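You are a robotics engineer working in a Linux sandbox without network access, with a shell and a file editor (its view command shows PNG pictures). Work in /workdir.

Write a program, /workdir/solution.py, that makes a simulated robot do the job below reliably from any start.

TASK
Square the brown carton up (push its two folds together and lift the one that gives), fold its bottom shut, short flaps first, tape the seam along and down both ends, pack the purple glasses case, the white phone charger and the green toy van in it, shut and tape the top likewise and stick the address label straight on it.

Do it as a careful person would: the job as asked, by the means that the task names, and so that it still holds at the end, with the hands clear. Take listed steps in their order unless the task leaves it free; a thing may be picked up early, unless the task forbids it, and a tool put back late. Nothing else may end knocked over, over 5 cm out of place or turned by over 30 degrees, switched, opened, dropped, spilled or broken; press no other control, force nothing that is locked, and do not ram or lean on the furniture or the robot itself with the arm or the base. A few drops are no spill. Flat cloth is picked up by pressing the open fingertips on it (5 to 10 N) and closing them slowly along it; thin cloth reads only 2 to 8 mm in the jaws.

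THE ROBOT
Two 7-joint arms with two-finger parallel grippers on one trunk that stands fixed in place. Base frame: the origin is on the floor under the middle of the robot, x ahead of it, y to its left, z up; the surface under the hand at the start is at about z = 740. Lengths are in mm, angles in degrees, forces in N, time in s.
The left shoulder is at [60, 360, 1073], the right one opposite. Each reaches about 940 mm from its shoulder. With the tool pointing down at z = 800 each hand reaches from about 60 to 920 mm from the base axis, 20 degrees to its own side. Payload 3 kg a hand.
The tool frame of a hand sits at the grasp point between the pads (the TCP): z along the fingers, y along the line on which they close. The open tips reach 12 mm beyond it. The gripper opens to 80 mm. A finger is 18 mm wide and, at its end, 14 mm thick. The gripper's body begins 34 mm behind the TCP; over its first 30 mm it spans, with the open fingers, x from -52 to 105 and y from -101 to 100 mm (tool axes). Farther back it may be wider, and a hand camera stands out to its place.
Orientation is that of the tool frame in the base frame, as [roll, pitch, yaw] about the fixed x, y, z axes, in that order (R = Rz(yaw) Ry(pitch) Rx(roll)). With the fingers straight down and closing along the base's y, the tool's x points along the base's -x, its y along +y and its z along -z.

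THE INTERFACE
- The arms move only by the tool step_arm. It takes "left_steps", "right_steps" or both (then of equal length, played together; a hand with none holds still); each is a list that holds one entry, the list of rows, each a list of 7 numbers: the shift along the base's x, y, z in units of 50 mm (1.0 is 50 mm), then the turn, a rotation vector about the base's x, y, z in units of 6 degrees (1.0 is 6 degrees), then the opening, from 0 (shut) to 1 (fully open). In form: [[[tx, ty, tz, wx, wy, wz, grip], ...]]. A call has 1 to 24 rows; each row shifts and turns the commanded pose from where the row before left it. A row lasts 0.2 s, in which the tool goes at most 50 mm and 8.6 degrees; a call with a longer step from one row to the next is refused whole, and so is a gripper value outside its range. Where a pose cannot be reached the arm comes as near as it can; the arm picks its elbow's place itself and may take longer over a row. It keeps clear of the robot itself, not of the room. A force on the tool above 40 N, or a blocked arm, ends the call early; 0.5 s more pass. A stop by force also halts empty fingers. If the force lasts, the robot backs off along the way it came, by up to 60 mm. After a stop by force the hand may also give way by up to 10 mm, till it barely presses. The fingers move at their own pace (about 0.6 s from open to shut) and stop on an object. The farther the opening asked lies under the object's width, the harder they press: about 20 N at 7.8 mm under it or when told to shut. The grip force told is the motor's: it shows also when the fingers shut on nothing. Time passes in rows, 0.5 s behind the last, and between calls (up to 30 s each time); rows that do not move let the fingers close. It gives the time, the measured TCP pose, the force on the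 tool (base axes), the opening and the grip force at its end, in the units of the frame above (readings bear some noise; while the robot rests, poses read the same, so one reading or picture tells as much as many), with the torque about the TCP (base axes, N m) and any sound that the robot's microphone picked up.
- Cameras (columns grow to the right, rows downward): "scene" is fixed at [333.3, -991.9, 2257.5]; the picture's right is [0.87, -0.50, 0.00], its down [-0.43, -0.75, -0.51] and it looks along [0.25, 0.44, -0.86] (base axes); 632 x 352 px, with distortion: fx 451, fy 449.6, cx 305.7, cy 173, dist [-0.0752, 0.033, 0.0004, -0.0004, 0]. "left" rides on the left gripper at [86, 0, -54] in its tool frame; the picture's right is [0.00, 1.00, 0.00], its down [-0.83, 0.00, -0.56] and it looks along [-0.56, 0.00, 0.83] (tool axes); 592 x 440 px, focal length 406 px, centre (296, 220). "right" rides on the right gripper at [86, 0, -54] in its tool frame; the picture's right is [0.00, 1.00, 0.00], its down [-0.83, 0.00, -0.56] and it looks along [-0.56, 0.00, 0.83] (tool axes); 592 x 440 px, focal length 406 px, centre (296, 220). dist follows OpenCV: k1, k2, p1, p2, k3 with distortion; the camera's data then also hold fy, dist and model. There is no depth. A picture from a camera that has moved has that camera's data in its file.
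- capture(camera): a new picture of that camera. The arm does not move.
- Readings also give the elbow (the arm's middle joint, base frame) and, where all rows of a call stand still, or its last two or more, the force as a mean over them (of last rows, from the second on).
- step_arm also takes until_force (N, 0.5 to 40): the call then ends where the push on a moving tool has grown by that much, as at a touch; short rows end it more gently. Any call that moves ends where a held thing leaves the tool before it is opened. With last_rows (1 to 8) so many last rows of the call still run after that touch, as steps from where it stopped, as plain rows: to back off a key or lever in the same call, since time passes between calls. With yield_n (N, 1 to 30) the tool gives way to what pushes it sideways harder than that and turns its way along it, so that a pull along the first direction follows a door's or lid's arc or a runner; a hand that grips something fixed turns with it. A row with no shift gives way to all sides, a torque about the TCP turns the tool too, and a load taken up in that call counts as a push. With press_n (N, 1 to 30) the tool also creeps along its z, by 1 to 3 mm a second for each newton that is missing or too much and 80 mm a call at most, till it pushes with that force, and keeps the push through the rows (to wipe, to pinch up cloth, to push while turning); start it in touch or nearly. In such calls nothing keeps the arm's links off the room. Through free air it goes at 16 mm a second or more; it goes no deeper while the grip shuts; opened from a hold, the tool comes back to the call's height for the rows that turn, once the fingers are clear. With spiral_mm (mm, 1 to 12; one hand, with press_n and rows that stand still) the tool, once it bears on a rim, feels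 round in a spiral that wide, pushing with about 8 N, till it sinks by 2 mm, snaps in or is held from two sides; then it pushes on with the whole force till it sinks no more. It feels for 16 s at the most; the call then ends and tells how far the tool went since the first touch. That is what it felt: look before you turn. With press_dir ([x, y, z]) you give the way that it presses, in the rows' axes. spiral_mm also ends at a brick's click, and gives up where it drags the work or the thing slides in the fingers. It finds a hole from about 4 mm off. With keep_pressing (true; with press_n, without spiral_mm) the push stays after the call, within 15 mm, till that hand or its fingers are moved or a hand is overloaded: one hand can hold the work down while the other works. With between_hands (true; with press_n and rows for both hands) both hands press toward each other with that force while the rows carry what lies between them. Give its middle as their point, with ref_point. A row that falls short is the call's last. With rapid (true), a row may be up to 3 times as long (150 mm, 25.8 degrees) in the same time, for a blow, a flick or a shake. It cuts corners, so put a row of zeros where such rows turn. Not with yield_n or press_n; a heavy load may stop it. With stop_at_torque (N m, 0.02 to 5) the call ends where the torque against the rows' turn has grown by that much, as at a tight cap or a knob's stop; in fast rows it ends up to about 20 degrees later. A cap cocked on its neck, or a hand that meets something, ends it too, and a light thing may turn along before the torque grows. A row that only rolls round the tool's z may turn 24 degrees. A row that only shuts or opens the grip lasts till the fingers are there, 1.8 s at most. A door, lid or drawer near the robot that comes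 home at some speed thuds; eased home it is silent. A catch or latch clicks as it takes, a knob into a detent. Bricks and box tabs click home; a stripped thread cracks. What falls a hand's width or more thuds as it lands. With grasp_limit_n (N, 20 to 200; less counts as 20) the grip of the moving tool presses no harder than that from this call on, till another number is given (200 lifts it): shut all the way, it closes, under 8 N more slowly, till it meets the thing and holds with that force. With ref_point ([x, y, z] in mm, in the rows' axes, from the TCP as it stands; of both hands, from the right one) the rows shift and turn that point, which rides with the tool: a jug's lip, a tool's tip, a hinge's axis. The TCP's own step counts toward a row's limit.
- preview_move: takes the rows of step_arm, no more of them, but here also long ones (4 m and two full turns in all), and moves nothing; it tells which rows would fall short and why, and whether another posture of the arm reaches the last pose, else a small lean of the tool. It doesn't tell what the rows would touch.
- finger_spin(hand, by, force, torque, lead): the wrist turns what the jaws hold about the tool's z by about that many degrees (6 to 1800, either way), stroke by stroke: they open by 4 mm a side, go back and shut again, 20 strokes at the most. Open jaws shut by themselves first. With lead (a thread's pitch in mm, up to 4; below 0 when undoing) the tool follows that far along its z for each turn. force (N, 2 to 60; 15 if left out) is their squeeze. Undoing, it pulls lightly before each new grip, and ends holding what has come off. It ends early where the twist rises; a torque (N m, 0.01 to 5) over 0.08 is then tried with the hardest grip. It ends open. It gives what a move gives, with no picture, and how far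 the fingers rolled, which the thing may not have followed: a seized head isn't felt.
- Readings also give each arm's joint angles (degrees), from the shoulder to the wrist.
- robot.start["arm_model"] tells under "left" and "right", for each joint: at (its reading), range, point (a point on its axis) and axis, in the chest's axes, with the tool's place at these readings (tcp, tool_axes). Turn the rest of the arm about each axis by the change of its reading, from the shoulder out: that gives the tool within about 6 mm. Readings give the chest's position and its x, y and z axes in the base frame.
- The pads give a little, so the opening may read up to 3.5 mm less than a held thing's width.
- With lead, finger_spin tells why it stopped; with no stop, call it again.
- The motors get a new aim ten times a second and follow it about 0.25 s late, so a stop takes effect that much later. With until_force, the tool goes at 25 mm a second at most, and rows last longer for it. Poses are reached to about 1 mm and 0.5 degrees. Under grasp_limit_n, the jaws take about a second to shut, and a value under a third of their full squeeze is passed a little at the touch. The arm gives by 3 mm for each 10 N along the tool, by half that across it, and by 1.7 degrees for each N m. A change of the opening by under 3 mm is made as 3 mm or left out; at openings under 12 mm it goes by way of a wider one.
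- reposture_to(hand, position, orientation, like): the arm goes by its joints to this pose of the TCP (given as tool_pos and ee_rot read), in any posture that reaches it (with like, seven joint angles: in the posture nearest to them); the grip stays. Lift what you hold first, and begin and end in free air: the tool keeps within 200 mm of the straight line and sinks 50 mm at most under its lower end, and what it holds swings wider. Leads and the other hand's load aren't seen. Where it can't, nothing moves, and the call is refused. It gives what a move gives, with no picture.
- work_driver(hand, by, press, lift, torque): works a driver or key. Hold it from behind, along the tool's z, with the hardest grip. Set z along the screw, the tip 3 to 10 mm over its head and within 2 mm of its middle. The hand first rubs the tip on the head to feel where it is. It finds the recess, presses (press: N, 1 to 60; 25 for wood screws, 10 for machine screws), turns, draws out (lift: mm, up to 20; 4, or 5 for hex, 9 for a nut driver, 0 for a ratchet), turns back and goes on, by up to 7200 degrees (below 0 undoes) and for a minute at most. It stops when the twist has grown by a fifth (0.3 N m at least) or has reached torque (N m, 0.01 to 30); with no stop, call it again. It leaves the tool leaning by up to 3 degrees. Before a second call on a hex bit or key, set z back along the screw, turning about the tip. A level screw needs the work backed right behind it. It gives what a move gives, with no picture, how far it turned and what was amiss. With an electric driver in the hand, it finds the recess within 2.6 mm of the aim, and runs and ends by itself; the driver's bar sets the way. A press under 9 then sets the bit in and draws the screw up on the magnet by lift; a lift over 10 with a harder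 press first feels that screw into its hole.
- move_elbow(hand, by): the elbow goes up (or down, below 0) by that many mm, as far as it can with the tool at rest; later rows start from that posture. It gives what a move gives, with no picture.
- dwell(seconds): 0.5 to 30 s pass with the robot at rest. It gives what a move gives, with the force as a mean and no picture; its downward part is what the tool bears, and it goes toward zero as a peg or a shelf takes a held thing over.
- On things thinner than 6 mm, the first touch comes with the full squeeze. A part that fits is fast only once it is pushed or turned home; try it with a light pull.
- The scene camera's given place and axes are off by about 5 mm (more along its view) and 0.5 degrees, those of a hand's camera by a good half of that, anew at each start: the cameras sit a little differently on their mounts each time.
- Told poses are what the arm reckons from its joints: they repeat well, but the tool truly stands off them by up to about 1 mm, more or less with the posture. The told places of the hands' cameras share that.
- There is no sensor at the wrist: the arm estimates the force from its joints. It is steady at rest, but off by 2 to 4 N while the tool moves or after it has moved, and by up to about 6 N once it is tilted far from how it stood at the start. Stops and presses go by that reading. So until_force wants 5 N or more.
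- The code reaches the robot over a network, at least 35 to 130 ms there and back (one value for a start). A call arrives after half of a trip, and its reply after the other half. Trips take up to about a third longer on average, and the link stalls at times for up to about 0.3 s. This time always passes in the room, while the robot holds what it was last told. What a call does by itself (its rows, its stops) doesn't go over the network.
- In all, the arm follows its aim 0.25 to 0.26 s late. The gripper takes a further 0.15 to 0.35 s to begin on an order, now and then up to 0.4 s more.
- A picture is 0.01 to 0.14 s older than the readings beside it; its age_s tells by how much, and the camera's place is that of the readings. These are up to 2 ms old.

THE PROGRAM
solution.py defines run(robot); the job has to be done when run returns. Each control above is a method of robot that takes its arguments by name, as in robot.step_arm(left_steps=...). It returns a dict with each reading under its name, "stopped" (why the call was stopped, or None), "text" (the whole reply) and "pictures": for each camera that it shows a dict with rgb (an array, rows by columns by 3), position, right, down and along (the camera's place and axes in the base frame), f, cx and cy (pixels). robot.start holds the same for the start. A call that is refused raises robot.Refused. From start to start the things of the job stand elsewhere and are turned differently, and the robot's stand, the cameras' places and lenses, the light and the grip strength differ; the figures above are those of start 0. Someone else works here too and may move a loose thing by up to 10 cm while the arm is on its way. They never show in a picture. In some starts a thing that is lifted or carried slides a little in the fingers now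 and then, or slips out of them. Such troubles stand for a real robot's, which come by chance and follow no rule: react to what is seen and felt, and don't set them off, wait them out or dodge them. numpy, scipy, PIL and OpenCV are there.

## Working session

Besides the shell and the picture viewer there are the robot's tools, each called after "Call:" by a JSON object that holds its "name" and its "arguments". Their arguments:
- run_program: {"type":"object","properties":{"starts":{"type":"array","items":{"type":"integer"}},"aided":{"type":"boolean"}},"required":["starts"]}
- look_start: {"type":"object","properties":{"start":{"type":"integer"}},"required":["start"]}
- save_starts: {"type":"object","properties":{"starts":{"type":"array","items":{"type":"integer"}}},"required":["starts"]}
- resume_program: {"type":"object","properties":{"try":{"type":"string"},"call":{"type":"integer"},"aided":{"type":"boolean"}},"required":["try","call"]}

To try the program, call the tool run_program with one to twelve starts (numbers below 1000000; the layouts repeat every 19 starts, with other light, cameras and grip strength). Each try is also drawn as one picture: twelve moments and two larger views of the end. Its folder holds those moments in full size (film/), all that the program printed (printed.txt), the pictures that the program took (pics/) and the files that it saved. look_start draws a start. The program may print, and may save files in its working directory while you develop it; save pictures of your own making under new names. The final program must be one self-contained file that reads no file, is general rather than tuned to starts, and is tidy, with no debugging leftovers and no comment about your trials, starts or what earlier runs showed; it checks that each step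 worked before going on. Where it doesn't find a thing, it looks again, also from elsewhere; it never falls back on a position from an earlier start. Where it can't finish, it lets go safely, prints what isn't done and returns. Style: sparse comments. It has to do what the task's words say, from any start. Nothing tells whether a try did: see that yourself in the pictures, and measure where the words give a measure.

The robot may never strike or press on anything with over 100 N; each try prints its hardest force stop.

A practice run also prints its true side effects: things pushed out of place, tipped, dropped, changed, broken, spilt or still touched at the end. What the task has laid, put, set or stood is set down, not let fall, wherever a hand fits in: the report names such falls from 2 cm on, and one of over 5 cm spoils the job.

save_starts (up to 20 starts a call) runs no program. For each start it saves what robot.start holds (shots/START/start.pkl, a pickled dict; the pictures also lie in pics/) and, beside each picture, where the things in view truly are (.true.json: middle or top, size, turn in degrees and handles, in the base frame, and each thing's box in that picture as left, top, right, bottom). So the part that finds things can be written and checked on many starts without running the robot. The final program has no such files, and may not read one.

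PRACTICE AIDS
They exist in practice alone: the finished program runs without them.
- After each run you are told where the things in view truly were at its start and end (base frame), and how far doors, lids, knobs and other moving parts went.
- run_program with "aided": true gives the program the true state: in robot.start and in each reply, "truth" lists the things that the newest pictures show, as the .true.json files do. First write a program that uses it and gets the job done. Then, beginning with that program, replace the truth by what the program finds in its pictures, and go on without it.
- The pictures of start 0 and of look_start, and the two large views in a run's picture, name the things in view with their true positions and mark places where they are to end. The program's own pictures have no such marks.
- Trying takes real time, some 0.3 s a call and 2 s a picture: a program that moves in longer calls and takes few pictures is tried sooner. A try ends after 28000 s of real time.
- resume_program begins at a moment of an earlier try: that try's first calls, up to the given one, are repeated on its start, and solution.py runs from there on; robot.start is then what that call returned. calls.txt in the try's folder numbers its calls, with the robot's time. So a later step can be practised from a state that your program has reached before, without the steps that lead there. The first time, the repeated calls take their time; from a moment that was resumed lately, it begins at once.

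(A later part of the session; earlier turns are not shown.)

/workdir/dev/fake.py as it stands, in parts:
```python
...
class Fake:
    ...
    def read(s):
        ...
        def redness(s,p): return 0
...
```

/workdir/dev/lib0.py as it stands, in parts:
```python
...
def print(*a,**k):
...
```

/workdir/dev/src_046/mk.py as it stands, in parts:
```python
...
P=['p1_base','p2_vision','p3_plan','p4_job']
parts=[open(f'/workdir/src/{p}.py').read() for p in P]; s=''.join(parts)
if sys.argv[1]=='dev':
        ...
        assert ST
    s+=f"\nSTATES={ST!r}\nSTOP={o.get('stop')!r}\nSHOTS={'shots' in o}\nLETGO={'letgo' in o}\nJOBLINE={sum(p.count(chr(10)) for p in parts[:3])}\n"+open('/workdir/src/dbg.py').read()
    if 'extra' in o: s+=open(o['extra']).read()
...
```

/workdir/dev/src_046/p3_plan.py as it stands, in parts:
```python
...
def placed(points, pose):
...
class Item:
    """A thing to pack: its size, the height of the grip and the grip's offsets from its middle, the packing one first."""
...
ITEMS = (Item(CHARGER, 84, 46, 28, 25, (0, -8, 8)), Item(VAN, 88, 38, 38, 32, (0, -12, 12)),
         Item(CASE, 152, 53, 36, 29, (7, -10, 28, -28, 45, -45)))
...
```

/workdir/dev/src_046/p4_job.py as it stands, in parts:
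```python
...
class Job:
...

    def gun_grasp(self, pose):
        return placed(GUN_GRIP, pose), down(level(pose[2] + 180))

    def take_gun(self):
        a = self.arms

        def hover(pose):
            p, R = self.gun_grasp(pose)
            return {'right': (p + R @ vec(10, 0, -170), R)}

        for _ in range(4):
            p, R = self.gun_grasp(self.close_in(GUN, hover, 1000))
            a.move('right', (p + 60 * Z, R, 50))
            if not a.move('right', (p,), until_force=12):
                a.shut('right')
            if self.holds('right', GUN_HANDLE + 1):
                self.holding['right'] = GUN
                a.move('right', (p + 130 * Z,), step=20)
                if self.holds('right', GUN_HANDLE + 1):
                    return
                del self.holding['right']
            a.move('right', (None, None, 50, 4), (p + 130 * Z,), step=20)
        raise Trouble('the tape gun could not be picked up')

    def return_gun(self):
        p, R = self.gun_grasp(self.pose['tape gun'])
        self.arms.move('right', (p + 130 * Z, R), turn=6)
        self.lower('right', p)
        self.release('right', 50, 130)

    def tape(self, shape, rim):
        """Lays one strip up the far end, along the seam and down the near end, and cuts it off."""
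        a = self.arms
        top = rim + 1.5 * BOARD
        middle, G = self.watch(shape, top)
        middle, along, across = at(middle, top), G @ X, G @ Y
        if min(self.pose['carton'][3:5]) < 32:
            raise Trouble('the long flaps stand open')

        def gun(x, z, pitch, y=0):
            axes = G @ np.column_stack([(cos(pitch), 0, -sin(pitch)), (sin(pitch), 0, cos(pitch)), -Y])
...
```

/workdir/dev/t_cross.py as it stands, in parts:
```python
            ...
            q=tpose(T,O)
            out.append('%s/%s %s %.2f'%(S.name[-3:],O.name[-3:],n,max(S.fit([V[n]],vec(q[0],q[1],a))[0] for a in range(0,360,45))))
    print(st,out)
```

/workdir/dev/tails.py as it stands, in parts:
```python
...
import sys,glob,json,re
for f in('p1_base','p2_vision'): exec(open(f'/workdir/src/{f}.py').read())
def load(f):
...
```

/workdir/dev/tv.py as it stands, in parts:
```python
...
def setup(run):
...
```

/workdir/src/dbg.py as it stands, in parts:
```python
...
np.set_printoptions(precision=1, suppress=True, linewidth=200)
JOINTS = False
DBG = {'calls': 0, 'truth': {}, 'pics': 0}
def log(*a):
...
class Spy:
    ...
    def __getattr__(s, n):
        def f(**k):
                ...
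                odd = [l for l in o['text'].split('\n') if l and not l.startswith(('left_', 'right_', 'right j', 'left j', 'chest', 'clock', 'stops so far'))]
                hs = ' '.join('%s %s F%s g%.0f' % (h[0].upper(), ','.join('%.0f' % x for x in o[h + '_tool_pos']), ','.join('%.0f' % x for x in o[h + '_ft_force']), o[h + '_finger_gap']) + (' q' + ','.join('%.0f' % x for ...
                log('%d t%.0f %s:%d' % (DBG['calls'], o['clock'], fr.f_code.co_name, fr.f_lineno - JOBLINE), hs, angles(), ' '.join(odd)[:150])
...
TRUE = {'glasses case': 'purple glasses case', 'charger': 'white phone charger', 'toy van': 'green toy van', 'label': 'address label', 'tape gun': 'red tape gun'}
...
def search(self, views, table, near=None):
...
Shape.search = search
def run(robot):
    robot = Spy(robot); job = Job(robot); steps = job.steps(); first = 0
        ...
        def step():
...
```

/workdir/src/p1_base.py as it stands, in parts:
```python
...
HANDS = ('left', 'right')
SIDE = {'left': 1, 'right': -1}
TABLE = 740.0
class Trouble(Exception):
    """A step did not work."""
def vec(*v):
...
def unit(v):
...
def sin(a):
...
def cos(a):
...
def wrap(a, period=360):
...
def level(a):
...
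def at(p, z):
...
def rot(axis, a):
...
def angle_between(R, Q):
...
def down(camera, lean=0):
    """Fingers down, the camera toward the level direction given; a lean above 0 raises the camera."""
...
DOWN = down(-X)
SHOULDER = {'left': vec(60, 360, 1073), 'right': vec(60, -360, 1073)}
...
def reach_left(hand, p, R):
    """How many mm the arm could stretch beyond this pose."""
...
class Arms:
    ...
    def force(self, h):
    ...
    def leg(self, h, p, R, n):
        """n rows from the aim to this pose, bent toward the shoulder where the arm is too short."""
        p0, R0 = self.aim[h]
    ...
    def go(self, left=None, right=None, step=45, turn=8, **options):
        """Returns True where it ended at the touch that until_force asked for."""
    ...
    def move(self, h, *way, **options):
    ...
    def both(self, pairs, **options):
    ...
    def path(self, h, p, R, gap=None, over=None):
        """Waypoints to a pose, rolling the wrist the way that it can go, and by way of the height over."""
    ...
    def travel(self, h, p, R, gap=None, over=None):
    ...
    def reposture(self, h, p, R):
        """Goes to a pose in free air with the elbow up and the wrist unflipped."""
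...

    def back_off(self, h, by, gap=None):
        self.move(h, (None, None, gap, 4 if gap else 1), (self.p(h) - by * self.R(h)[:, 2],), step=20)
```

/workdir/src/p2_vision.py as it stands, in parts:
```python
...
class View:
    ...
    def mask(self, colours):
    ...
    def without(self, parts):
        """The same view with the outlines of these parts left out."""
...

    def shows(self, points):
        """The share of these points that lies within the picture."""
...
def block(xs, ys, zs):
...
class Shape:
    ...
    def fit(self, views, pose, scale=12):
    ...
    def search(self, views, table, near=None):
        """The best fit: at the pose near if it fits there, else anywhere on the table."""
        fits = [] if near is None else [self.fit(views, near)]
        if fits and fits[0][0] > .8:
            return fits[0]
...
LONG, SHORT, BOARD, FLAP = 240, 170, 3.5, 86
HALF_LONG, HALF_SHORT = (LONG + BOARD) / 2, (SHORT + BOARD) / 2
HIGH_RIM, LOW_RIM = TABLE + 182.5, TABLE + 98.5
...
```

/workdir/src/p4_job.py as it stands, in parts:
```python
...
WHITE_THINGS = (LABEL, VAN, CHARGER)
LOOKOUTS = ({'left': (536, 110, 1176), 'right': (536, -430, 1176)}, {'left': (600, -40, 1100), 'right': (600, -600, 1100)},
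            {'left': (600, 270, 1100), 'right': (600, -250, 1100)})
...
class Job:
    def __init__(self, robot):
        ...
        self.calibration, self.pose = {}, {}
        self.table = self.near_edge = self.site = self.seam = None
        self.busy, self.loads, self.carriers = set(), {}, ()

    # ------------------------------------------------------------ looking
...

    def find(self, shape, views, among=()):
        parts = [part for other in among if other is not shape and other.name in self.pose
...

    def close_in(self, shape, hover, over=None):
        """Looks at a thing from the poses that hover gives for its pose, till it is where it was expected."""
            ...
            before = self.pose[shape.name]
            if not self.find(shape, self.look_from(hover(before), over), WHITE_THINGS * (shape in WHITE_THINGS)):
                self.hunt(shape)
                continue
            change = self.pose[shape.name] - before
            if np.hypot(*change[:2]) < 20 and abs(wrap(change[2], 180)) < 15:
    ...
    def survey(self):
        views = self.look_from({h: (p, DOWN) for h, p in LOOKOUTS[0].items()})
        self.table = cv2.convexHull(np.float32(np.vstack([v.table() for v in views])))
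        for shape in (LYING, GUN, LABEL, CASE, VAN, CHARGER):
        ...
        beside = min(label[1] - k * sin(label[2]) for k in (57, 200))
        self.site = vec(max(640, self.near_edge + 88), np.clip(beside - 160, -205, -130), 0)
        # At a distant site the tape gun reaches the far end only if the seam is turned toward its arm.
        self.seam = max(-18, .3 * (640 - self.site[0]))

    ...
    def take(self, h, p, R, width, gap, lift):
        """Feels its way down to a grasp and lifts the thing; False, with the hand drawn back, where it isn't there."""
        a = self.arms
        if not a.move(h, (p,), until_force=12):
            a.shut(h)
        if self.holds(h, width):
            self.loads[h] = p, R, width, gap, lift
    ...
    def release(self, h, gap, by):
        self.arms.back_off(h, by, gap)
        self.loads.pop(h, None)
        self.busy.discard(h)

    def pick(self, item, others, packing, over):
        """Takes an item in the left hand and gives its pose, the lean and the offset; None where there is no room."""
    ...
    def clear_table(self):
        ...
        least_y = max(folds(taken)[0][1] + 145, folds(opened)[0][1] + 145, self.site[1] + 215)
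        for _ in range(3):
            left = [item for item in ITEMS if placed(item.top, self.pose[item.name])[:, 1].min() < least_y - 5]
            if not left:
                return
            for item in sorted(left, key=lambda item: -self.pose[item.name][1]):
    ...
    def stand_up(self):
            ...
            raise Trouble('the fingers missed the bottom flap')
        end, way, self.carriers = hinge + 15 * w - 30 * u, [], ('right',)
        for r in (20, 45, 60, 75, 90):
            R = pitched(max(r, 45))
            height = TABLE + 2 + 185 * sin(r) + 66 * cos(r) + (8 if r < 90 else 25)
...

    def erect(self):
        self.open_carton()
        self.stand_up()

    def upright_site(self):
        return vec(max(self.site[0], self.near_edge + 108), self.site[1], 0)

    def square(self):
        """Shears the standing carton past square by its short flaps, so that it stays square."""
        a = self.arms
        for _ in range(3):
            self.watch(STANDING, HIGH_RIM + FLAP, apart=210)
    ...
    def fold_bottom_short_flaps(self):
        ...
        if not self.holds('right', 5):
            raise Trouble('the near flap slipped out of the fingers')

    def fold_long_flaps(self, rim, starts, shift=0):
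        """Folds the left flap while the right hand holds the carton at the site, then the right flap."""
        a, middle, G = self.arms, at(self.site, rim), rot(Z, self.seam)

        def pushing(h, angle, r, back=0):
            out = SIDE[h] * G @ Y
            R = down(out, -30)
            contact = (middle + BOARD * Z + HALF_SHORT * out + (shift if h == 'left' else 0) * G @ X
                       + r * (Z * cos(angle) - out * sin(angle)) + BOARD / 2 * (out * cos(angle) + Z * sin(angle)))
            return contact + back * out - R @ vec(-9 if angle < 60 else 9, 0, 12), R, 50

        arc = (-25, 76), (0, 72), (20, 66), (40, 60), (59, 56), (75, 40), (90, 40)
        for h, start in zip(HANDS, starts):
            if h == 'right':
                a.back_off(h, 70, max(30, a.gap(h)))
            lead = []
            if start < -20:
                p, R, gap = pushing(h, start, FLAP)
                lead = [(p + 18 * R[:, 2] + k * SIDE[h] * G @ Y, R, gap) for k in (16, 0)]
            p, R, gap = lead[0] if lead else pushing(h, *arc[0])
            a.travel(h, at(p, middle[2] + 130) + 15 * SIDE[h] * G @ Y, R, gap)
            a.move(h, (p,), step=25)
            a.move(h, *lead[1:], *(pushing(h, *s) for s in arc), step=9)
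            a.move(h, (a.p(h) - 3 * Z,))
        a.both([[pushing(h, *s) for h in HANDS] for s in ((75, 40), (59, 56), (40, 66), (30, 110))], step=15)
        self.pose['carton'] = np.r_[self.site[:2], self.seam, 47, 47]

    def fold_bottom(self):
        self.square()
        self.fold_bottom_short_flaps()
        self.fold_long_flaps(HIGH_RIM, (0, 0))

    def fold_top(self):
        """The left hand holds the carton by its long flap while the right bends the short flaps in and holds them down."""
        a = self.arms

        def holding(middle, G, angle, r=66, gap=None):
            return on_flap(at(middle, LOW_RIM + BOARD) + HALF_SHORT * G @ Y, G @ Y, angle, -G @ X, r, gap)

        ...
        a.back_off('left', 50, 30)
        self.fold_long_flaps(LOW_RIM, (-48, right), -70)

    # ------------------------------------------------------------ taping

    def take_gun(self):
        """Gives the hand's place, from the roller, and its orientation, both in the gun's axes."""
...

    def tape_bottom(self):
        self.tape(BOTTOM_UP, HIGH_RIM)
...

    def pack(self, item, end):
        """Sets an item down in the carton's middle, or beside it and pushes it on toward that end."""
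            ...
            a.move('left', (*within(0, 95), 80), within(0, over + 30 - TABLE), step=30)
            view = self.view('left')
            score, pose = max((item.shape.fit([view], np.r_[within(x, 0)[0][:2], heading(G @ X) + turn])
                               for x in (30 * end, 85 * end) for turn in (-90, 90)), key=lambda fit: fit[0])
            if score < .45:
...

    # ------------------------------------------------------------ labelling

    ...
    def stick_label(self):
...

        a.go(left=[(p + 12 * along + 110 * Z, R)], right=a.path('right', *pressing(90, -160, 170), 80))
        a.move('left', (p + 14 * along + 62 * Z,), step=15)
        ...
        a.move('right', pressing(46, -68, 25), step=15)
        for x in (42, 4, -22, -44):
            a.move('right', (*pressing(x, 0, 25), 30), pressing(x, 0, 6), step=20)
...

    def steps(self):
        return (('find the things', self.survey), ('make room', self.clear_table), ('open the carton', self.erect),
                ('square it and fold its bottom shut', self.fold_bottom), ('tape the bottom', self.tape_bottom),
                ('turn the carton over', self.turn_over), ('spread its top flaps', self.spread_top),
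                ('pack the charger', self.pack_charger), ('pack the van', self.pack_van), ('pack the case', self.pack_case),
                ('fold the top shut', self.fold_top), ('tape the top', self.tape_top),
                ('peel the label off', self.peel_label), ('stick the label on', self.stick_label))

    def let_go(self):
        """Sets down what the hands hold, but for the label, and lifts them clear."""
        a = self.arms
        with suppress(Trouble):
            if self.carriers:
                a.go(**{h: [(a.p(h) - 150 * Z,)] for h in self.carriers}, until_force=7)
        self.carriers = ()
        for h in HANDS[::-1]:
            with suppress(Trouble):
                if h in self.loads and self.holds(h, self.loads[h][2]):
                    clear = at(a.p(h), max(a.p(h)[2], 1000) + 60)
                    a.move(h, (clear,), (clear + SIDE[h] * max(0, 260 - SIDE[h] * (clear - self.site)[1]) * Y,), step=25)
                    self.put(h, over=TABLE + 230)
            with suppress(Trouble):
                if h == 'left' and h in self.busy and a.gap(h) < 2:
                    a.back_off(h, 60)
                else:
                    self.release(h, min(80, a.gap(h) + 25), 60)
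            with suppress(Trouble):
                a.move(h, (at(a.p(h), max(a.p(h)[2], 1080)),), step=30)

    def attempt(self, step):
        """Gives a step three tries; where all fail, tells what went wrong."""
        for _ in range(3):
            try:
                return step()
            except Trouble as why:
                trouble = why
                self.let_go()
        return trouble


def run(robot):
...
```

View /workdir/pics/m.png

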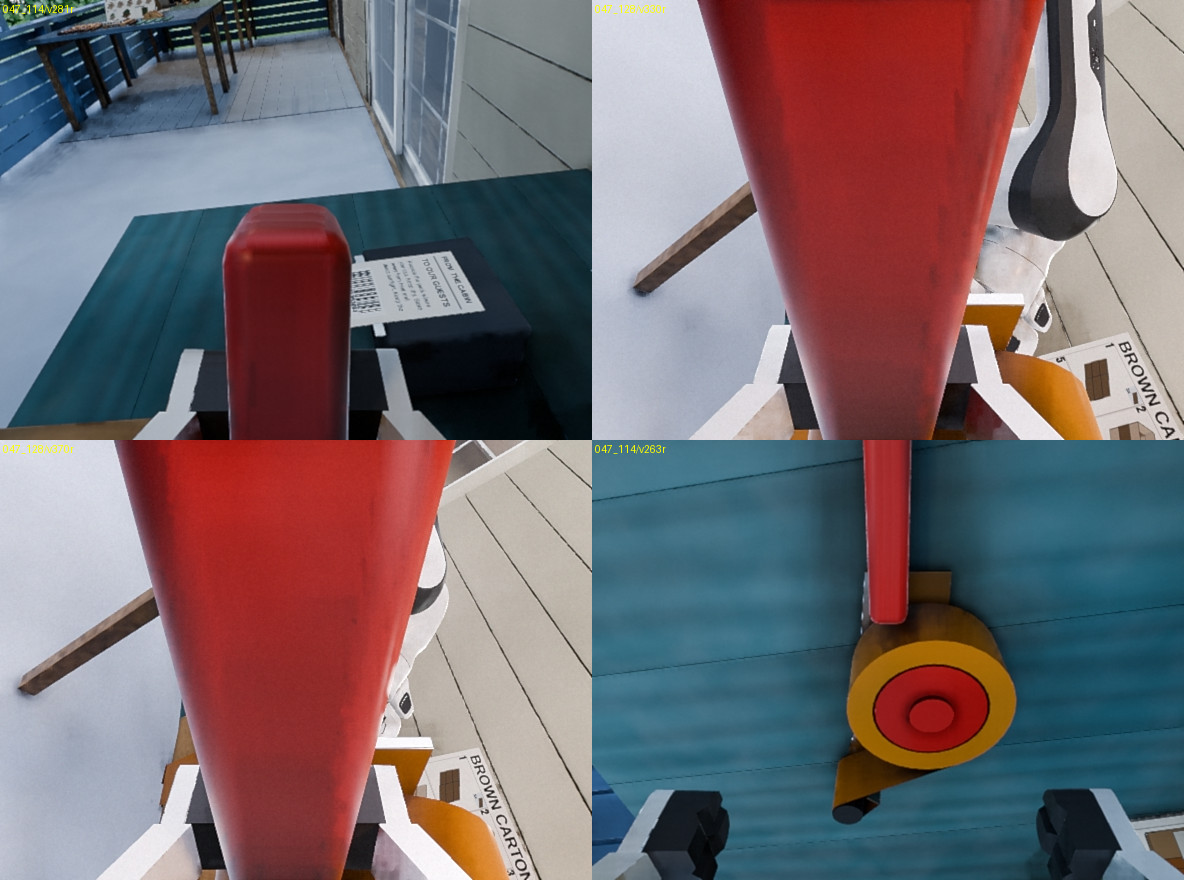

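```bash
cd /workdir && cp -r src dev/src_047 && python3 - <<'EOF'
import re
def sub(f, a, b, n=1):
    s=open(f).read(); assert s.count(a)==n, (a, s.count(a)); open(f,'w').write(s.replace(a,b))
P1,P2,P3,P4=[f'src/{p}.py' for p in ('p1_base','p2_vision','p3_plan','p4_job')]
sub(P1,'''    for _ in range(3):
        p = p + unit(at(SHOULDER[hand] - p, 0)) * max(0, 2 - reach_left(hand, p, R))
''','''    for _ in range(3):
        spare = reach_left(hand, p, R)
        p = p + unit(at(SHOULDER[hand] - p, 0)) * (np.clip(spare, 2, 509) - spare)
''')
sub(P1,'"""n rows from the aim to this pose, bent toward the shoulder where the arm is too short."""','"""n rows from the aim to this pose, bent where the arm cannot stretch or fold so far."""')
sub(P1,'''    def back_off(self''','''    def bear_down(self, h, force=16):
        for _ in range(2):
            self.move(h, (self.p(h) + np.clip((self.force(h)[2] - force) * .45, -5, 3) * Z,))

    def back_off(self''')
sub(P2,'''        fits = [] if near is None else [self.fit(views, near)]
''','''        if near is not None and len(near) != 3 + len(self.extra):
            near = np.r_[near[:3], self.extra]
        fits = [] if near is None else [self.fit(views, near)]
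''')
sub(P2,'''    def shows(self, points):''','''    def held_gun(self):
        """The row at which the held tape gun's plate begins, and how much of the picture its handle fills."""
        h, s, _ = self.hsv
        plate = ((np.abs(h - 33) < 14) & (s > .45))[240:, 410:440].mean(1) > .4
        return np.argmax(np.r_[plate, True]), self.mask('red')[220:300].mean()

    def shows(self, points):''')

s=open(P4).read()
def rep(a,b,n=1):
    global s
    assert s.count(a)==n,(a,s.count(a)); s=s.replace(a,b)
def between(a,b,new):
    global s
    i=s.index(a); j=s.index(b,i); s=s[:i]+new+s[j:]
rep('''        self.table = self.near_edge = self.site = self.seam = None
        self.busy, self.loads, self.carriers = set(), {}, ()
''','''        self.table = self.near_edge = self.site = self.seam = self.gun_home = None
        self.busy, self.lifted, self.loads, self.carriers = set(), set(), {}, ()
''')
rep('''LOOKOUTS = (''','''OVER_FLAPS = LOW_RIM + FLAP + 60
LOOKOUTS = (''')
between('    def find(self','    def close_in','''    def apart_from_its_like(self, shape, views):
        parts = [part for other in WHITE_THINGS if shape in WHITE_THINGS and other is not shape and other.name in self.pose
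                 for part in other.parts(self.pose[other.name])]
        return [v.without(parts) for v in views] if parts else views

    def find(self, shape, views):
        score, pose = shape.search(self.apart_from_its_like(shape, views), self.table, self.pose.get(shape.name))
        if score > .68:
            self.pose[shape.name] = pose
        return score > .68

    def look_round(self, places):
        return self.look_from({h: (p, DOWN) for h, p in places.items() if h not in self.busy}, 1100)

    def hunt(self, shape):
        if not any(self.find(shape, self.look_round(places)) for places in LOOKOUTS):
            raise Trouble(f'the {shape.name} is not to be seen')

''')
rep('''self.look_from(hover(before), over), WHITE_THINGS * (shape in WHITE_THINGS)):''','''self.look_from(hover(before), over)):''')
rep('change = self.pose[shape.name] - before','change = self.pose[shape.name][:3] - before[:3]')
rep('''        views = self.look_from({h: (p, DOWN) for h, p in LOOKOUTS[0].items()})
''','''        views = self.look_round(LOOKOUTS[0])
''')
rep('max(640, self.near_edge + 88)','max(648, self.near_edge + 88)')
rep('.3 * (640 - self.site[0])','.3 * (648 - self.site[0])')
rep('vec(max(self.site[0], self.near_edge + 108), self.site[1], 0)','vec(max(640, self.near_edge + 108), self.site[1], 0)')
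rep('''        end, way, self.carriers = hinge + 15 * w - 30 * u, [], ('right',)
''','''        end, way, self.carriers = hinge + 15 * w - 30 * u, [], ('right',)
        self.lifted.add('carton')
''')
rep('''    def erect(self):
        self.open_carton()
''','''    def erect(self):
        if 'carton' in self.lifted:
            views = self.look_round(LOOKOUTS[0])
            (standing_fit, upright), (lying_fit, flat) = (shape.search(views, self.table) for shape in (STANDING, LYING))
            if max(standing_fit, lying_fit) < .6:
                raise Trouble('the carton is not to be seen')
            self.pose['carton'] = upright if standing_fit > lying_fit else flat
            if standing_fit > lying_fit:
                return
        self.open_carton()
''')
rep('''        a = self.arms
        middle = at(self.upright_site(), HIGH_RIM)
''','''        a = self.arms
        self.square()
        middle = at(self.upright_site(), HIGH_RIM)
''')
between('''            raise Trouble('the near flap slipped out of the fingers')''','    def fold_top(self):','''            raise Trouble('the near flap slipped out of the fingers')
        self.busy.add('right')
        self.pose['carton'] = np.r_[self.site[:2], self.seam, 0, 0]

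    def fold_long_flaps(self, shape, rim, shift=0):
        """Folds the left flap while the right hand steadies the carton, and bears down on it while the right is folded."""
        a, held = self.arms, 'right' in self.busy
        if not held:
            self.watch(shape, rim + FLAP)
        pose = self.pose['carton']
        middle, G, starts = at(pose, rim), rot(Z, pose[2]), dict(zip(HANDS, pose[3:]))

        def pushing(h, angle, r):
            out = SIDE[h] * G @ Y
            R = down(out, -30)
            contact = (middle + BOARD * Z + HALF_SHORT * out + (shift if h == 'left' else 0) * G @ X
                       + r * (Z * cos(angle) - out * sin(angle)) + BOARD / 2 * (out * cos(angle) + Z * sin(angle)))
            return contact - R @ vec(-9 if angle < 60 else 9, 0, 12), R, 50

        arc = (-25, 76), (0, 72), (20, 66), (40, 60), (59, 56), (75, 40), (90, 40)
        for h in HANDS if held else sorted(HANDS, key=starts.get, reverse=True):
            if h in self.busy:
                self.release(h, max(30, a.gap(h)), 70)
            lead = []
            if starts[h] < -20:
                p, R, gap = pushing(h, starts[h], FLAP)
                lead = [(p + 18 * R[:, 2] + k * SIDE[h] * G @ Y, R, gap) for k in (16, 0)]
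            p, R, gap = lead[0] if lead else pushing(h, *arc[0])
            a.travel(h, at(p, middle[2] + 130) + 15 * SIDE[h] * G @ Y, R, gap)
            a.move(h, (p,), step=25)
            a.move(h, *lead[1:], *(pushing(h, *s) for s in arc), step=9)
            a.bear_down(h)
        a.both([[pushing(h, *s) for h in HANDS] for s in ((75, 40), (59, 56), (40, 66), (30, 110))], step=15)
        self.pose['carton'] = np.r_[pose[:3], 47, 47]
        self.watch(shape, rim + BOARD)
        if min(self.pose['carton'][3:]) < 30:
            raise Trouble('the long flaps stand open')

    def fold_bottom_long_flaps(self):
        self.fold_long_flaps(BOTTOM_UP, HIGH_RIM)

''')
rep('def fold_top(self):','def fold_top_short_flaps(self):')
rep('''        self.fold_long_flaps(LOW_RIM, (-48, right), -70)
''','''        self.busy.add('right')
        self.pose['carton'] = np.r_[self.site[:2], self.seam, -48, right]

    def fold_top_long_flaps(self):
        self.fold_long_flaps(SHUT_BOX, LOW_RIM, -70)
''')
between('    def take_gun(self):','    def tape_bottom','''    def gun_grasp(self, pose):
        p, back = placed(GUN_GRIP, pose), level(pose[2] + 180)
        R = down(back, 0 if reach_left('right', p, down(back)) > 4 else -10)
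        return next((q for q in p + np.arange(0, 50, 3)[:, None] * back if reach_left('right', q, R) > 3), p), R

    def find_gun(self):
        def hover(pose):
            p, R = self.gun_grasp(pose)
            return {'right': (p + R @ vec(10, 0, -170), R)}

        return self.close_in(GUN, hover, 1000)

    def take_gun(self):
        """Gives the hand's place, from the roller, and its orientation, both in the gun's axes."""
        for _ in range(4):
            pose = self.find_gun()
            p, R = self.gun_grasp(pose)
            self.arms.move('right', (p - 60 * R[:, 2], R, 50))
            if self.take('right', p, R, GUN_HANDLE + 1, 50, 130):
                self.gun_home = pose if self.gun_home is None else self.gun_home
                G, H = rot(Z, -pose[2]), rot(Z, self.gun_home[2])
                place, axes = G @ (p - placed(GUN_ROLLER, pose)), G @ R
                self.loads['right'] = placed(GUN_ROLLER + place, self.gun_home), H @ axes, *self.loads['right'][2:]
                return place, axes
        raise Trouble('the tape gun could not be picked up')

    def return_gun(self):
        self.put('right')
        off = self.find_gun() - self.gun_home
        if np.hypot(*off[:2]) > 30 or abs(wrap(off[2])) > 15:
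            self.take_gun()
            self.put('right')
        self.gun_home = None

    def tape(self, shape, rim):
        """Lays one strip up the far end, along the seam and down the near end, and cuts it off."""
        a = self.arms
        top, far, near = rim + 1.5 * BOARD, LONG / 2 + BOARD, -LONG / 2 - BOARD
        middle, G = self.watch(shape, top)
        middle, along, across = at(middle, top), G @ X, G @ Y

        def gun(x, z, pitch, y=0):
            axes = G @ np.column_stack([(cos(pitch), 0, -sin(pitch)), (sin(pitch), 0, cos(pitch)), -Y])
            return middle + G @ vec(x, y, z) + axes @ hold[0], axes @ hold[1]

        span = middle - (80 - max(0, self.near_edge + 95 - middle[0])) * along
        a.go(left=a.path('left', span + 100 * Z, down(-along), 80), right=[(a.p('right') - 130 * Y,)])
        a.move('left', (span + 7 * Z,), step=10)
        a.bear_down('left')
        self.busy.add('left')
        for regrips_left in (2, 1, 0):
            hold = self.take_gun()
            plate, handle = self.view('right').held_gun()
            way = (at(middle, max(1000, top + 72)) + vec(80, -340, 0), gun(0, 0, 60)[1]), gun(far + 40, -20, 92, -140)
            a.move('right', *way, gun(far + 22, -50, 95), turn=7)
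            plate_now, handle_now = self.view('right').held_gun()
            if not regrips_left or (abs(plate_now - plate) < 16 and abs(handle_now - handle) < .15 * handle):
                break
            a.move('right', gun(far + 40, 20, 95), gun(far + 40, 20, 92, -140), way[0], turn=7)
            self.put('right')
        for press in (1, -3, -7):
            a.heard = ''
            a.move('right', gun(far + 15, -51, 97), step=8)
            a.move('right', gun(far + press, -43, 97), gun(far + press, -23, 97), step=4)
            if a.heard.endswith('rip'):
                break
            a.move('right', gun(far + 20, -23, 97), step=8)
        else:
            raise Trouble('the tape did not take')
        a.move('right', gun(far + 2 + press, -4, 97), gun(far + 5, 7, 95), gun(far + 3, 14, 92), step=5)
        a.move('right', gun(far - 8, 15, 88), gun(far - 20, 12, 85), step=4, turn=3)
        a.move('right', gun(far - 55, 11, 82), step=6)
        R = down(across, -45)
        p = middle + 62 * across - R @ vec(9, 0, 12)
        a.move('left', (a.p('left') + 30 * Z,), (a.p('left') + 130 * across + 70 * Z,),
               (p + 30 * across + 60 * Z, R, 80), (p + 6 * Z,), step=25)
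        a.move('left', (p - 4 * Z,), step=4)
        a.bear_down('left', 18)
        a.move('right', gun(far - 100, 10, 45), gun(0, 8, 32), step=8, turn=4)
        a.move('right', gun(near + 5, 8, 32), step=10)
        a.move('right', gun(near - 3, 9, 29), gun(near - 10, 8, 25), gun(near - 15, 4, 21), gun(near - 16, -3, 17),
               gun(near - 14, -7, 17), step=4, turn=3)
        a.move('right', gun(near - 7, -9, 17), gun(near - 7, -31, 17), step=6)
        a.heard = ''
        for pitch, z in ((35, -35), (48, -38), (53, -38), (58, -38), (62, -38)):
            a.move('right', gun(near + 5 - max(12, 27 * cos(112 - pitch)), z, pitch), step=6, turn=3)
            if a.heard.endswith('snap'):
                break
        else:
            raise Trouble('the tape was not cut')
        a.move('right', gun(near - 35, -42, pitch), step=6)
        a.move('right', gun(near - 40, 45, 60), gun(near + 20, 70, 40, -260))
        self.return_gun()
        self.release('left', 80, 70)
        self.pose['carton'] = np.r_[self.pose['carton'][:3], 88, 88]
        self.check_tails(middle, G)
        self.watch(shape, top)
        if min(self.pose['carton'][3:]) < 72:
            raise Trouble('the tape does not hold the flaps shut')

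    def check_tails(self, middle, G):
        """Looks at both end walls for the tape, which is redder than the card beside it."""
        ends = {'left': -G @ X, 'right': G @ X}
        views = self.look_from({h: (middle + 150 * out + 60 * SIDE[h] * Y + 90 * Z, down(out)) for h, out in ends.items()},
                               middle[2] + 90)
        for view, out in zip(views, ends.values()):
            wall = middle + (LONG / 2 + BOARD) * out
            tape, card = (view.redness(wall + block((0,), ys, (-14, -20, -26, -32)) @ G.T) for ys in ((-8, 0, 8), (-62, -50, 50, 62)))
            if tape - card < .08:
                raise Trouble('the tape does not run down both ends')

''')
between('    def pack(self, item, end):','    # ------------------------------------------------------------ labelling','''    def within(self, x, z, tilt=None):
        """The left hand in the open carton. It is nearly as long, so it has to tilt to reach off the middle."""
        pose = self.pose['carton']
        tilt = np.interp(x, (-23, -18, 0, 14, 18), (14, 6, 0, 0, -5)) if tilt is None else tilt
        return placed(vec(x, -7, z), pose), rot(level(pose[2] + 90), tilt) @ down(level(pose[2] - 90), Item.LEAN)

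    def along_carton(self, pose):
        return at(pose[:2] - self.pose['carton'][:2], 0) @ level(self.pose['carton'][2])

    def set_in(self, item, end):
        """Sets an item down in the carton's middle, or a little toward that end."""
        a = self.arms
        for _ in range(3):
            others = self.others(item.name, open=self.pose['carton'])
            if self.pick(item, others, True, OVER_FLAPS):
                break
            self.park(item, others, self.site[1] + 200, OVER_FLAPS)
        else:
            raise Trouble(f'there is no room to take the {item.name}')
        self.lifted.add(item.name)
        a.move('left', (at(a.p('left'), OVER_FLAPS),))
        self.watch(OPEN_BOX, LOW_RIM + FLAP, ('right',), 280)
        a.travel('left', *self.within(0, OVER_FLAPS - TABLE))
        x = (-23, 0, 16)[end + 1]
        p, R = self.within(x, 0)
        tilt = angle_between(R, a.R('left'))
        height = BOARD + item.grip * cos(tilt) + item.width / 2 * sin(tilt)
        a.move('left', self.within(0, height + 40), step=20)
        a.move('left', self.within(x, height + 18), step=8, turn=4)
        self.lower('left', p + height * Z)
        self.release('left', item.gap - (0 if end else 10), 22)

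    def push_aside(self, item, end):
        """Lowers the shut fingers beside an item in the carton and opens them, which pushes it toward that end."""
        a, z = self.arms, item.grip + 11
        x, last = (14, self.within(-12, z - 1)) if end < 0 else (-20, self.within(4, z - 1, 5))
        a.move('left', self.within(0, 75), (*self.within(x, 75), 0, 5), step=20, turn=4)
        a.move('left', self.within(x, z), step=10, until_force=10)
        a.move('left', (None, None, 80, 6), last, (*self.within(0, z + 12), 60), step=6)

    def look_in(self, item):
        """Whether the item is seen in the carton."""
        a, carton = self.arms, self.pose['carton']
        if a.p('left')[2] < LOW_RIM:
            a.move('left', (*self.within(0, 95), 80), self.within(0, OVER_FLAPS + 30 - TABLE), step=30)
        views = self.look_from({'left': self.within(0, OVER_FLAPS + 30 - TABLE)}, OVER_FLAPS)
        views = self.apart_from_its_like(item.shape, views)
        guesses = [np.r_[placed(vec(x, y, 0), carton)[:2], carton[2] + turn]
                   for x in range(-90, 91, 20) for y in (-35, 0, 35) for turn in range(0, 360, 45)]
        guesses.sort(key=lambda q: -item.shape.score(views, q))
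        score, pose = max((item.shape.fit(views, q) for q in guesses[:4]), key=lambda fit: fit[0])
        if score > .45:
            self.pose[item.name] = pose
        return score > .45

    def pack(self, item, end):
        """Packs an item at that end of the carton, or in its middle."""
        if item.name in self.lifted and self.look_in(item):
            end = abs(end) * np.sign(self.along_carton(self.pose[item.name]))
        else:
            self.set_in(item, end)
        for _ in range(2):
            if end:
                self.push_aside(item, end)
            if not self.look_in(item):
                raise Trouble(f'the {item.name} is not seen in the carton')
            if self.along_carton(self.pose[item.name]) * end >= 62 * abs(end):
                return
        raise Trouble(f'the {item.name} is in the way in the carton')

    def pack_charger(self):
        self.pack(ITEMS[0], -1)

    def pack_van(self):
        self.pack(ITEMS[1], 1 if self.along_carton(self.pose['charger']) < 0 else -1)

    def pack_case(self):
        self.pack(ITEMS[2], 0)

''')
rep('''        self.view('left')
        self.busy.add('left')
''','''        if LABEL.score([self.view('left')], pose) > .5:
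            raise Trouble('the label did not come off its feeder')
        self.busy.add('left')
''')
between('''        a.go(left=[(p + 12 * along + 110 * Z, R)]''','''        for x in (42, 4, -22, -44):''','''        if 'left' in self.busy:
            a.go(left=[(p + 12 * along + 110 * Z, R)], right=a.path('right', *pressing(90, -160, 170), 80))
            a.move('left', (p + 14 * along + 62 * Z,), step=15)
            a.move('left', (p + 10 * along + 25 * Z,), (p,), step=5)
            a.move('right', pressing(90, -68, 110), pressing(70, -68, 50), pressing(46, -68, 8), step=30)
            a.move('right', pressing(46, -68, -5), step=4)
            self.busy.discard('left')
            a.move('left', (None, None, 14, 4), (p - 8 * along - 8 * Z,), (p - 60 * along - 8 * Z,), step=4)
            a.move('left', (p - 90 * along + 60 * Z,), (p + vec(-90, 260, 120),))
            a.move('right', pressing(46, -68, 25), step=15)
        else:
            a.go(left=[(at(middle, 1100) + 300 * Y,)], right=a.path('right', *pressing(42, 0, 100), 30))
''')
between('    def steps(self):','def run(robot)','''    def steps(self):
        return (('find the things', self.survey), ('make room', self.clear_table), ('open the carton', self.erect),
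                ('square it and fold its short bottom flaps', self.fold_bottom_short_flaps),
                ('fold its long bottom flaps', self.fold_bottom_long_flaps), ('tape the bottom', self.tape_bottom),
                ('turn the carton over', self.turn_over), ('spread its top flaps', self.spread_top),
                ('pack the charger', self.pack_charger), ('pack the van', self.pack_van), ('pack the case', self.pack_case),
                ('fold the short top flaps', self.fold_top_short_flaps), ('fold the long top flaps', self.fold_top_long_flaps),
                ('tape the top', self.tape_top), ('peel the label off', self.peel_label),
                ('stick the label on', self.stick_label))

    def loaded(self, h):
        return h in self.loads and self.holds(h, self.loads[h][2])

    def put_back(self, h):
        a = self.arms
        with suppress(Trouble):
            clear = at(a.p(h), max(a.p(h)[2], 1000) + 60)
            a.move(h, (clear,), (clear + SIDE[h] * max(0, 260 - SIDE[h] * (clear - self.site)[1]) * Y,), step=25)
            return self.put(h, over=TABLE + 230)
        with suppress(Trouble):
            if self.loaded(h):
                p, R, *_ = self.loads[h]
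                a.reposture(h, p - 280 * R[:, 2], R)
                self.put(h)

    def let_go(self):
        """Sets down what the hands hold, but for the label, and lifts them clear. Nothing is let fall."""
        a = self.arms
        with suppress(Trouble):
            if self.carriers:
                a.go(**{h: [(a.p(h) - 150 * Z,)] for h in self.carriers}, until_force=7)
        self.carriers = ()
        for h in HANDS[::-1]:
            if self.loaded(h):
                self.put_back(h)
            if self.loaded(h):
                continue
            with suppress(Trouble):
                if h in self.busy and h not in self.loads and a.gap(h) < 1.5:
                    a.back_off(h, 60)
                else:
                    self.release(h, min(80, a.gap(h) + 25), 60)
            with suppress(Trouble):
                a.move(h, (at(a.p(h), max(a.p(h)[2], 1100)),), step=30)
            with suppress(Trouble):
                if h not in self.busy and a.p(h)[2] > 1050:
                    a.reposture(h, vec(LOOKOUTS[0][h]) + SIDE[h] * 60 * Y, DOWN)

    def attempt(self, step):
        """Gives a step four tries; where all fail, tells what went wrong."""
        for _ in range(4):
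            try:
                return step()
            except Trouble as why:
                trouble = why
                self.let_go()
            if self.loads:
                break
        return trouble


''')
rep('''        self.arms.back_off(h, by, gap)
        self.loads.pop(h, None)
        self.busy.discard(h)
''','''        self.loads.pop(h, None)
        self.busy.discard(h)
        self.arms.back_off(h, by, gap)
''')
open(P4,'w').write(s)
sub('src/dbg.py','JOINTS = False','JOINTS = True')
sub('src/dbg.py',"""F%s g%.0f' % (h[0].upper(),""","""F%s g%.1f/%.0f' % (h[0].upper(),""")
sub('src/dbg.py',"o[h + '_finger_gap']) +","o[h + '_finger_gap'], o[h + '_grasp_force']) +")
sub('src/dbg.py','def run(robot):','''def _logged(cls, name, fmt):
    f = getattr(cls, name)
    def g(s, *a, **k):
        r = f(s, *a, **k); log('   ' + fmt(s, r, *a)); return r
    setattr(cls, name, g)
_logged(View, 'held_gun', lambda s, r: 'gun %d %.3f' % r)
_logged(View, 'redness', lambda s, r, p: 'redness %.2f' % r)
_logged(Job, 'look_in', lambda s, r, it: 'look_in %s %s x%.0f true %s' % (r, s.pose[it.name], s.along_carton(s.pose[it.name]), DBG['truth'].get(TRUE[it.name], {}).get('centre')))
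def run(robot):''')
EOF
python3 src/mk.py dev && cat dev/tails.py | head -40; cat dev/fk.sh; cat dev/tv.py | head -30
```

```text
"""tails.py RUNGLOB : rectified end walls from the check_tails pictures"""
import sys,glob,json,re
for f in('p1_base','p2_vision'): exec(open(f'/workdir/src/{f}.py').read())
def load(f):
    j=json.load(open(f[:-4]+'.json')); j['rgb']=cv2.imread(f)[...,::-1]; return j
rows=[]
for d in sorted(glob.glob(f'/workdir/runs/{sys.argv[1]}*')):
    L=open(d+'/log.txt').read().split('\n'); cal={h:calibrate(load(sorted(glob.glob(f'{d}/v*{h}.png'))[0])) for h in 'lr'}; tiles=[]
    for i,l in enumerate(L):
        if l.startswith('   tail') and not L[i-1].startswith('   tail'):
            n=int(L[i-1].split()[0]); see=next(x for x in L[i:] if 'see carton' in x); q=[float(x) for x in re.search(r'\[(.*?)\]',see)[1].split()]
            stage=[x for x in L[:i] if x.startswith('== ') and 'done' not in x][-1]
            top=(HIGH_RIM if 'bottom' in stage else LOW_RIM)+1.5*BOARD; G=rot(Z,q[2])
            for k,h,s in ((1,'l',-1),(2,'r',1)):
                v=View(load(f'{d}/v{n+k:03d}{h}.png'),cal[h]); zz,yy=np.mgrid[10:-110:-1,-60:60:1.]
                P=np.stack([zz*0+s*123.5,yy,zz],-1)@G.T+at(q,top); im=sample(v.rgb,v.project(P))
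                red=np.log((im[...,0]+.005)/(im[...,1]+.005)); c=red[:,50:70].mean(1)-np.r_[red[:,5:25].T,red[:,95:115].T].mean(0)
                on=c>.5*np.median(c[22:38]); end=next((k for k in range(22,120) if not on[k:k+3].any()),120)-10
                im=np.uint8(np.clip(im/im[20:].mean()*110,0,255))[...,::-1].copy()
                for z in (0,25,50,75): cv2.line(im,(0,10+z),(10,10+z),(255,255,255))
                cv2.putText(im,f'{d[-3:]} {stage[8]}{"nf"[s>0]} {end}',(2,116),0,.4,(0,255,255)); tiles.append(im)
    if tiles: rows.append(np.hstack((tiles+[tiles[0]*0]*6)[:6]))
rows+=[rows[0]*0]*(len(rows)%2)
cv2.imwrite('/workdir/pics/m.png',np.hstack([np.vstack(rows[:len(rows)//2]),np.vstack(rows[len(rows)//2:])]))
cd /workdir; (python3 dev/fake.py noik 0 1 2 3 4 5 6 7 8 9 > /tmp/f1 &  python3 dev/fake.py noik 10 11 12 13 14 15 16 17 18 > /tmp/f2; wait); cat /tmp/f1 /tmp/f2 | grep -v -e " hands " -e "left table" -e " reach 2" -e times
# usage: tv.py RUN SHAPE pic[,pic] [near...]  -> overlay in pics/m.png
exec(open('/workdir/dev/t_vis.py').read().split("if __name__")[0])
def setup(run):
    D=glob.glob(f'/workdir/runs/{run}*')[0]+'/'; st=D.split('start')[1].strip('/')
    F=[f for f in sorted(glob.glob(f'/workdir/runs/*_start{st}/v002l.png'))][-1][:-9]
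    P={'l':load(F+'v002l'),'r':load(F+'v003r')}; cal={k:calibrate(c) for k,c in P.items()}
    table=cv2.convexHull(np.float32(np.vstack([View(P[k],cal[k]).table() for k in 'lr'])))
    def V(n):
        c=load(D+'v'+n); v=View(c,cal[n[-1]]); v.c=c; return v
    return V,table
def tint(v,S,q):
    c=dict(v.c); m=v.mask(S.colours)>0; im=c['rgb'].copy(); im[~m]=im[~m]//3+40; c['rgb']=im
    return overlay(v,c,[(S,q)] if q is not None else [])
if __name__=='__main__':
    V,table=setup(sys.argv[1]); S=globals()[sys.argv[2]]; vs=[V(n) for n in sys.argv[3].split(',')]
    s,q=S.search(vs,table,vec([float(x) for x in sys.argv[4:]]) if sys.argv[4:] else None); print('%.2f'%s,q)
    show([tint(v,S,q) for v in vs],len(vs),.7)
```

```bash
cd /workdir && python3 - <<'EOF'
s=open('src/p4_job.py').read()
a="a.move('left', (*self.within(0, 95), 80), self.within(0, OVER_FLAPS + 30 - TABLE), step=30)"
assert a in s
s=s.replace(a,"a.move('left', (*self.within(0, 95), 80), step=30)")
open('src/p4_job.py','w').write(s)
EOF
cat > dev/t_in.py <<'EOF'
import re,time
exec(open('/workdir/dev/tv.py').read().split("if __name__")[0])
for f in('p3_plan','p4_job'): exec(open(f'/workdir/src/{f}.py').read())
np.set_printoptions(precision=0,suppress=True)
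for run in ('047_start114','047_start121','047_start127','047_start128','047_start131'):
    V,table=setup(run); L=open(f'/workdir/runs/{run}/log.txt').read().split('\n')
    job=Job.__new__(Job); job.pose={}; job.table=table
    class A:
        def p(s,h): return vec(0,0,1000)
    job.arms=A()
    for i,l in enumerate(L):
        if l.startswith('   see carton'): job.pose['carton']=vec([float(x) for x in re.search(r'\[(.*?)\]',l)[1].split()])
        if l.startswith('   see label'): lab=vec([float(x) for x in re.search(r'\[(.*?)\]',l)[1].split()])
        if l.startswith('== done pack'):
            n=int(l.split()[4])-1; v=V('%03dl'%n); job.look_from=lambda *a:[v]; k=['pack_charger','pack_van','pack_case'].index(l.split()[2]); out=[]
            for it in ITEMS[k:]:
                fit=it.shape.fit; sc=[]
                it.shape.fit=lambda *a:(lambda r:(sc.append(r[0]),r)[1])(fit(*a))
                t0=time.time(); r=job.look_in(it); del it.shape.fit
                out.append('%s %s %.2f'%(it.name,r,max(sc))+(' x%.0f %.1fs true %s'%(job.along_carton(job.pose[it.name]),time.time()-t0,job.pose[it.name][:2]) if r else ''))
            print(run,out,[t['centre'] for nme,t in v.c['truth'].items() if ITEMS[k].name in nme])
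        if l.startswith('== done peel'):
            n=int(l.split()[4])-1; print('label after peel %.2f'%LABEL.score([V('%03dl'%n)],lab))
for run,n in (('047_start114','281r'),('047_start128','330r'),('047_start128','370r')): print(setup(run)[0](n).held_gun())
EOF
python3 dev/t_in.py
```

```text
Traceback (most recent call last):
  File "/workdir/dev/t_in.py", line 2, in <module>
    exec(open('/workdir/dev/tv.py').read().split("if __name__")[0])
    ~~~~^^^^^^^^^^^^^^^^^^^^^^^^^^^^^^^^^^^^^^^^^^^^^^^^^^^^^^^^^^^
  File "<string>", line 2
    exec(open('/workdir/dev/t_vis.py').read().split("
                                                    ^
SyntaxError: unterminated string literal (detected at line 2)
```

```bash
cd /workdir && sed -i 's|exec(open(./workdir/dev/tv.py.).read().split("if __name__")\[0\])|exec(open("/workdir/dev/tv.py").read().rsplit("if __name__",1)[0])|' dev/t_in.py && python3 dev/t_in.py
```

```text
047_start114 ['charger True 0.64 x-90 0.1s true [ 551. -133.]', 'toy van False 0.00', 'glasses case False 0.00'] [[552.0, -135.0, 761.0]]
047_start114 ['toy van True 0.81 x88 0.1s true [ 729. -137.]', 'glasses case False 0.00'] [[729.0, -138.0, 766.0]]
047_start114 ['glasses case True 0.84 x-0 0.1s true [ 659. -126.]'] [[659.0, -131.0, 762.0]]
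label after peel -0.22
047_start121 ['charger True 0.72 x-90 0.1s true [ 553. -130.]', 'toy van False 0.00', 'glasses case False 0.00'] [[555.0, -143.0, 761.0]]
047_start121 ['toy van True 0.89 x87 0.1s true [ 731. -134.]', 'glasses case False 0.00'] [[728.0, -139.0, 766.0]]
047_start121 ['glasses case True 0.84 x1 0.1s true [ 661. -125.]'] [[660.0, -132.0, 762.0]]
label after peel 0.04
047_start127 ['charger True 0.74 x-90 0.1s true [ 536. -128.]', 'toy van False 0.00', 'glasses case False 0.00'] [[537.0, -127.0, 761.0]]
047_start127 ['toy van True 0.83 x88 0.1s true [ 715. -132.]', 'glasses case False 0.00'] [[713.0, -134.0, 766.0]]
047_start127 ['glasses case True 0.84 x-1 0.1s true [ 645. -121.]'] [[646.0, -124.0, 762.0]]
label after peel -0.27
047_start128 ['charger True 0.68 x-91 0.1s true [ 585. -116.]', 'toy van False 0.00', 'glasses case False 0.00'] [[585.0, -130.0, 761.0]]
047_start128 ['toy van True 0.84 x87 0.2s true [ 760. -158.]', 'glasses case False 0.00'] [[758.0, -159.0, 766.0]]
047_start128 ['glasses case True 0.83 x0 0.1s true [ 678. -129.]'] [[678.0, -134.0, 762.0]]
047_start131 ['charger True 0.79 x-89 0.1s true [ 554. -200.]', 'toy van False 0.00', 'glasses case False 0.00'] [[555.0, -213.0, 761.0]]
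047_start131 ['toy van True 0.85 x90 0.1s true [ 735. -201.]', 'glasses case False 0.00'] [[731.0, -203.0, 766.0]]
047_start131 ['glasses case True 0.80 x3 0.1s true [ 667. -196.]'] [[666.0, -197.0, 762.0]]
label after peel -0.00
(np.int64(200), np.float64(0.20044341216216216))
(np.int64(66), np.float64(0.33562077702702703))
(np.int64(70), np.float64(0.33175675675675675))
```

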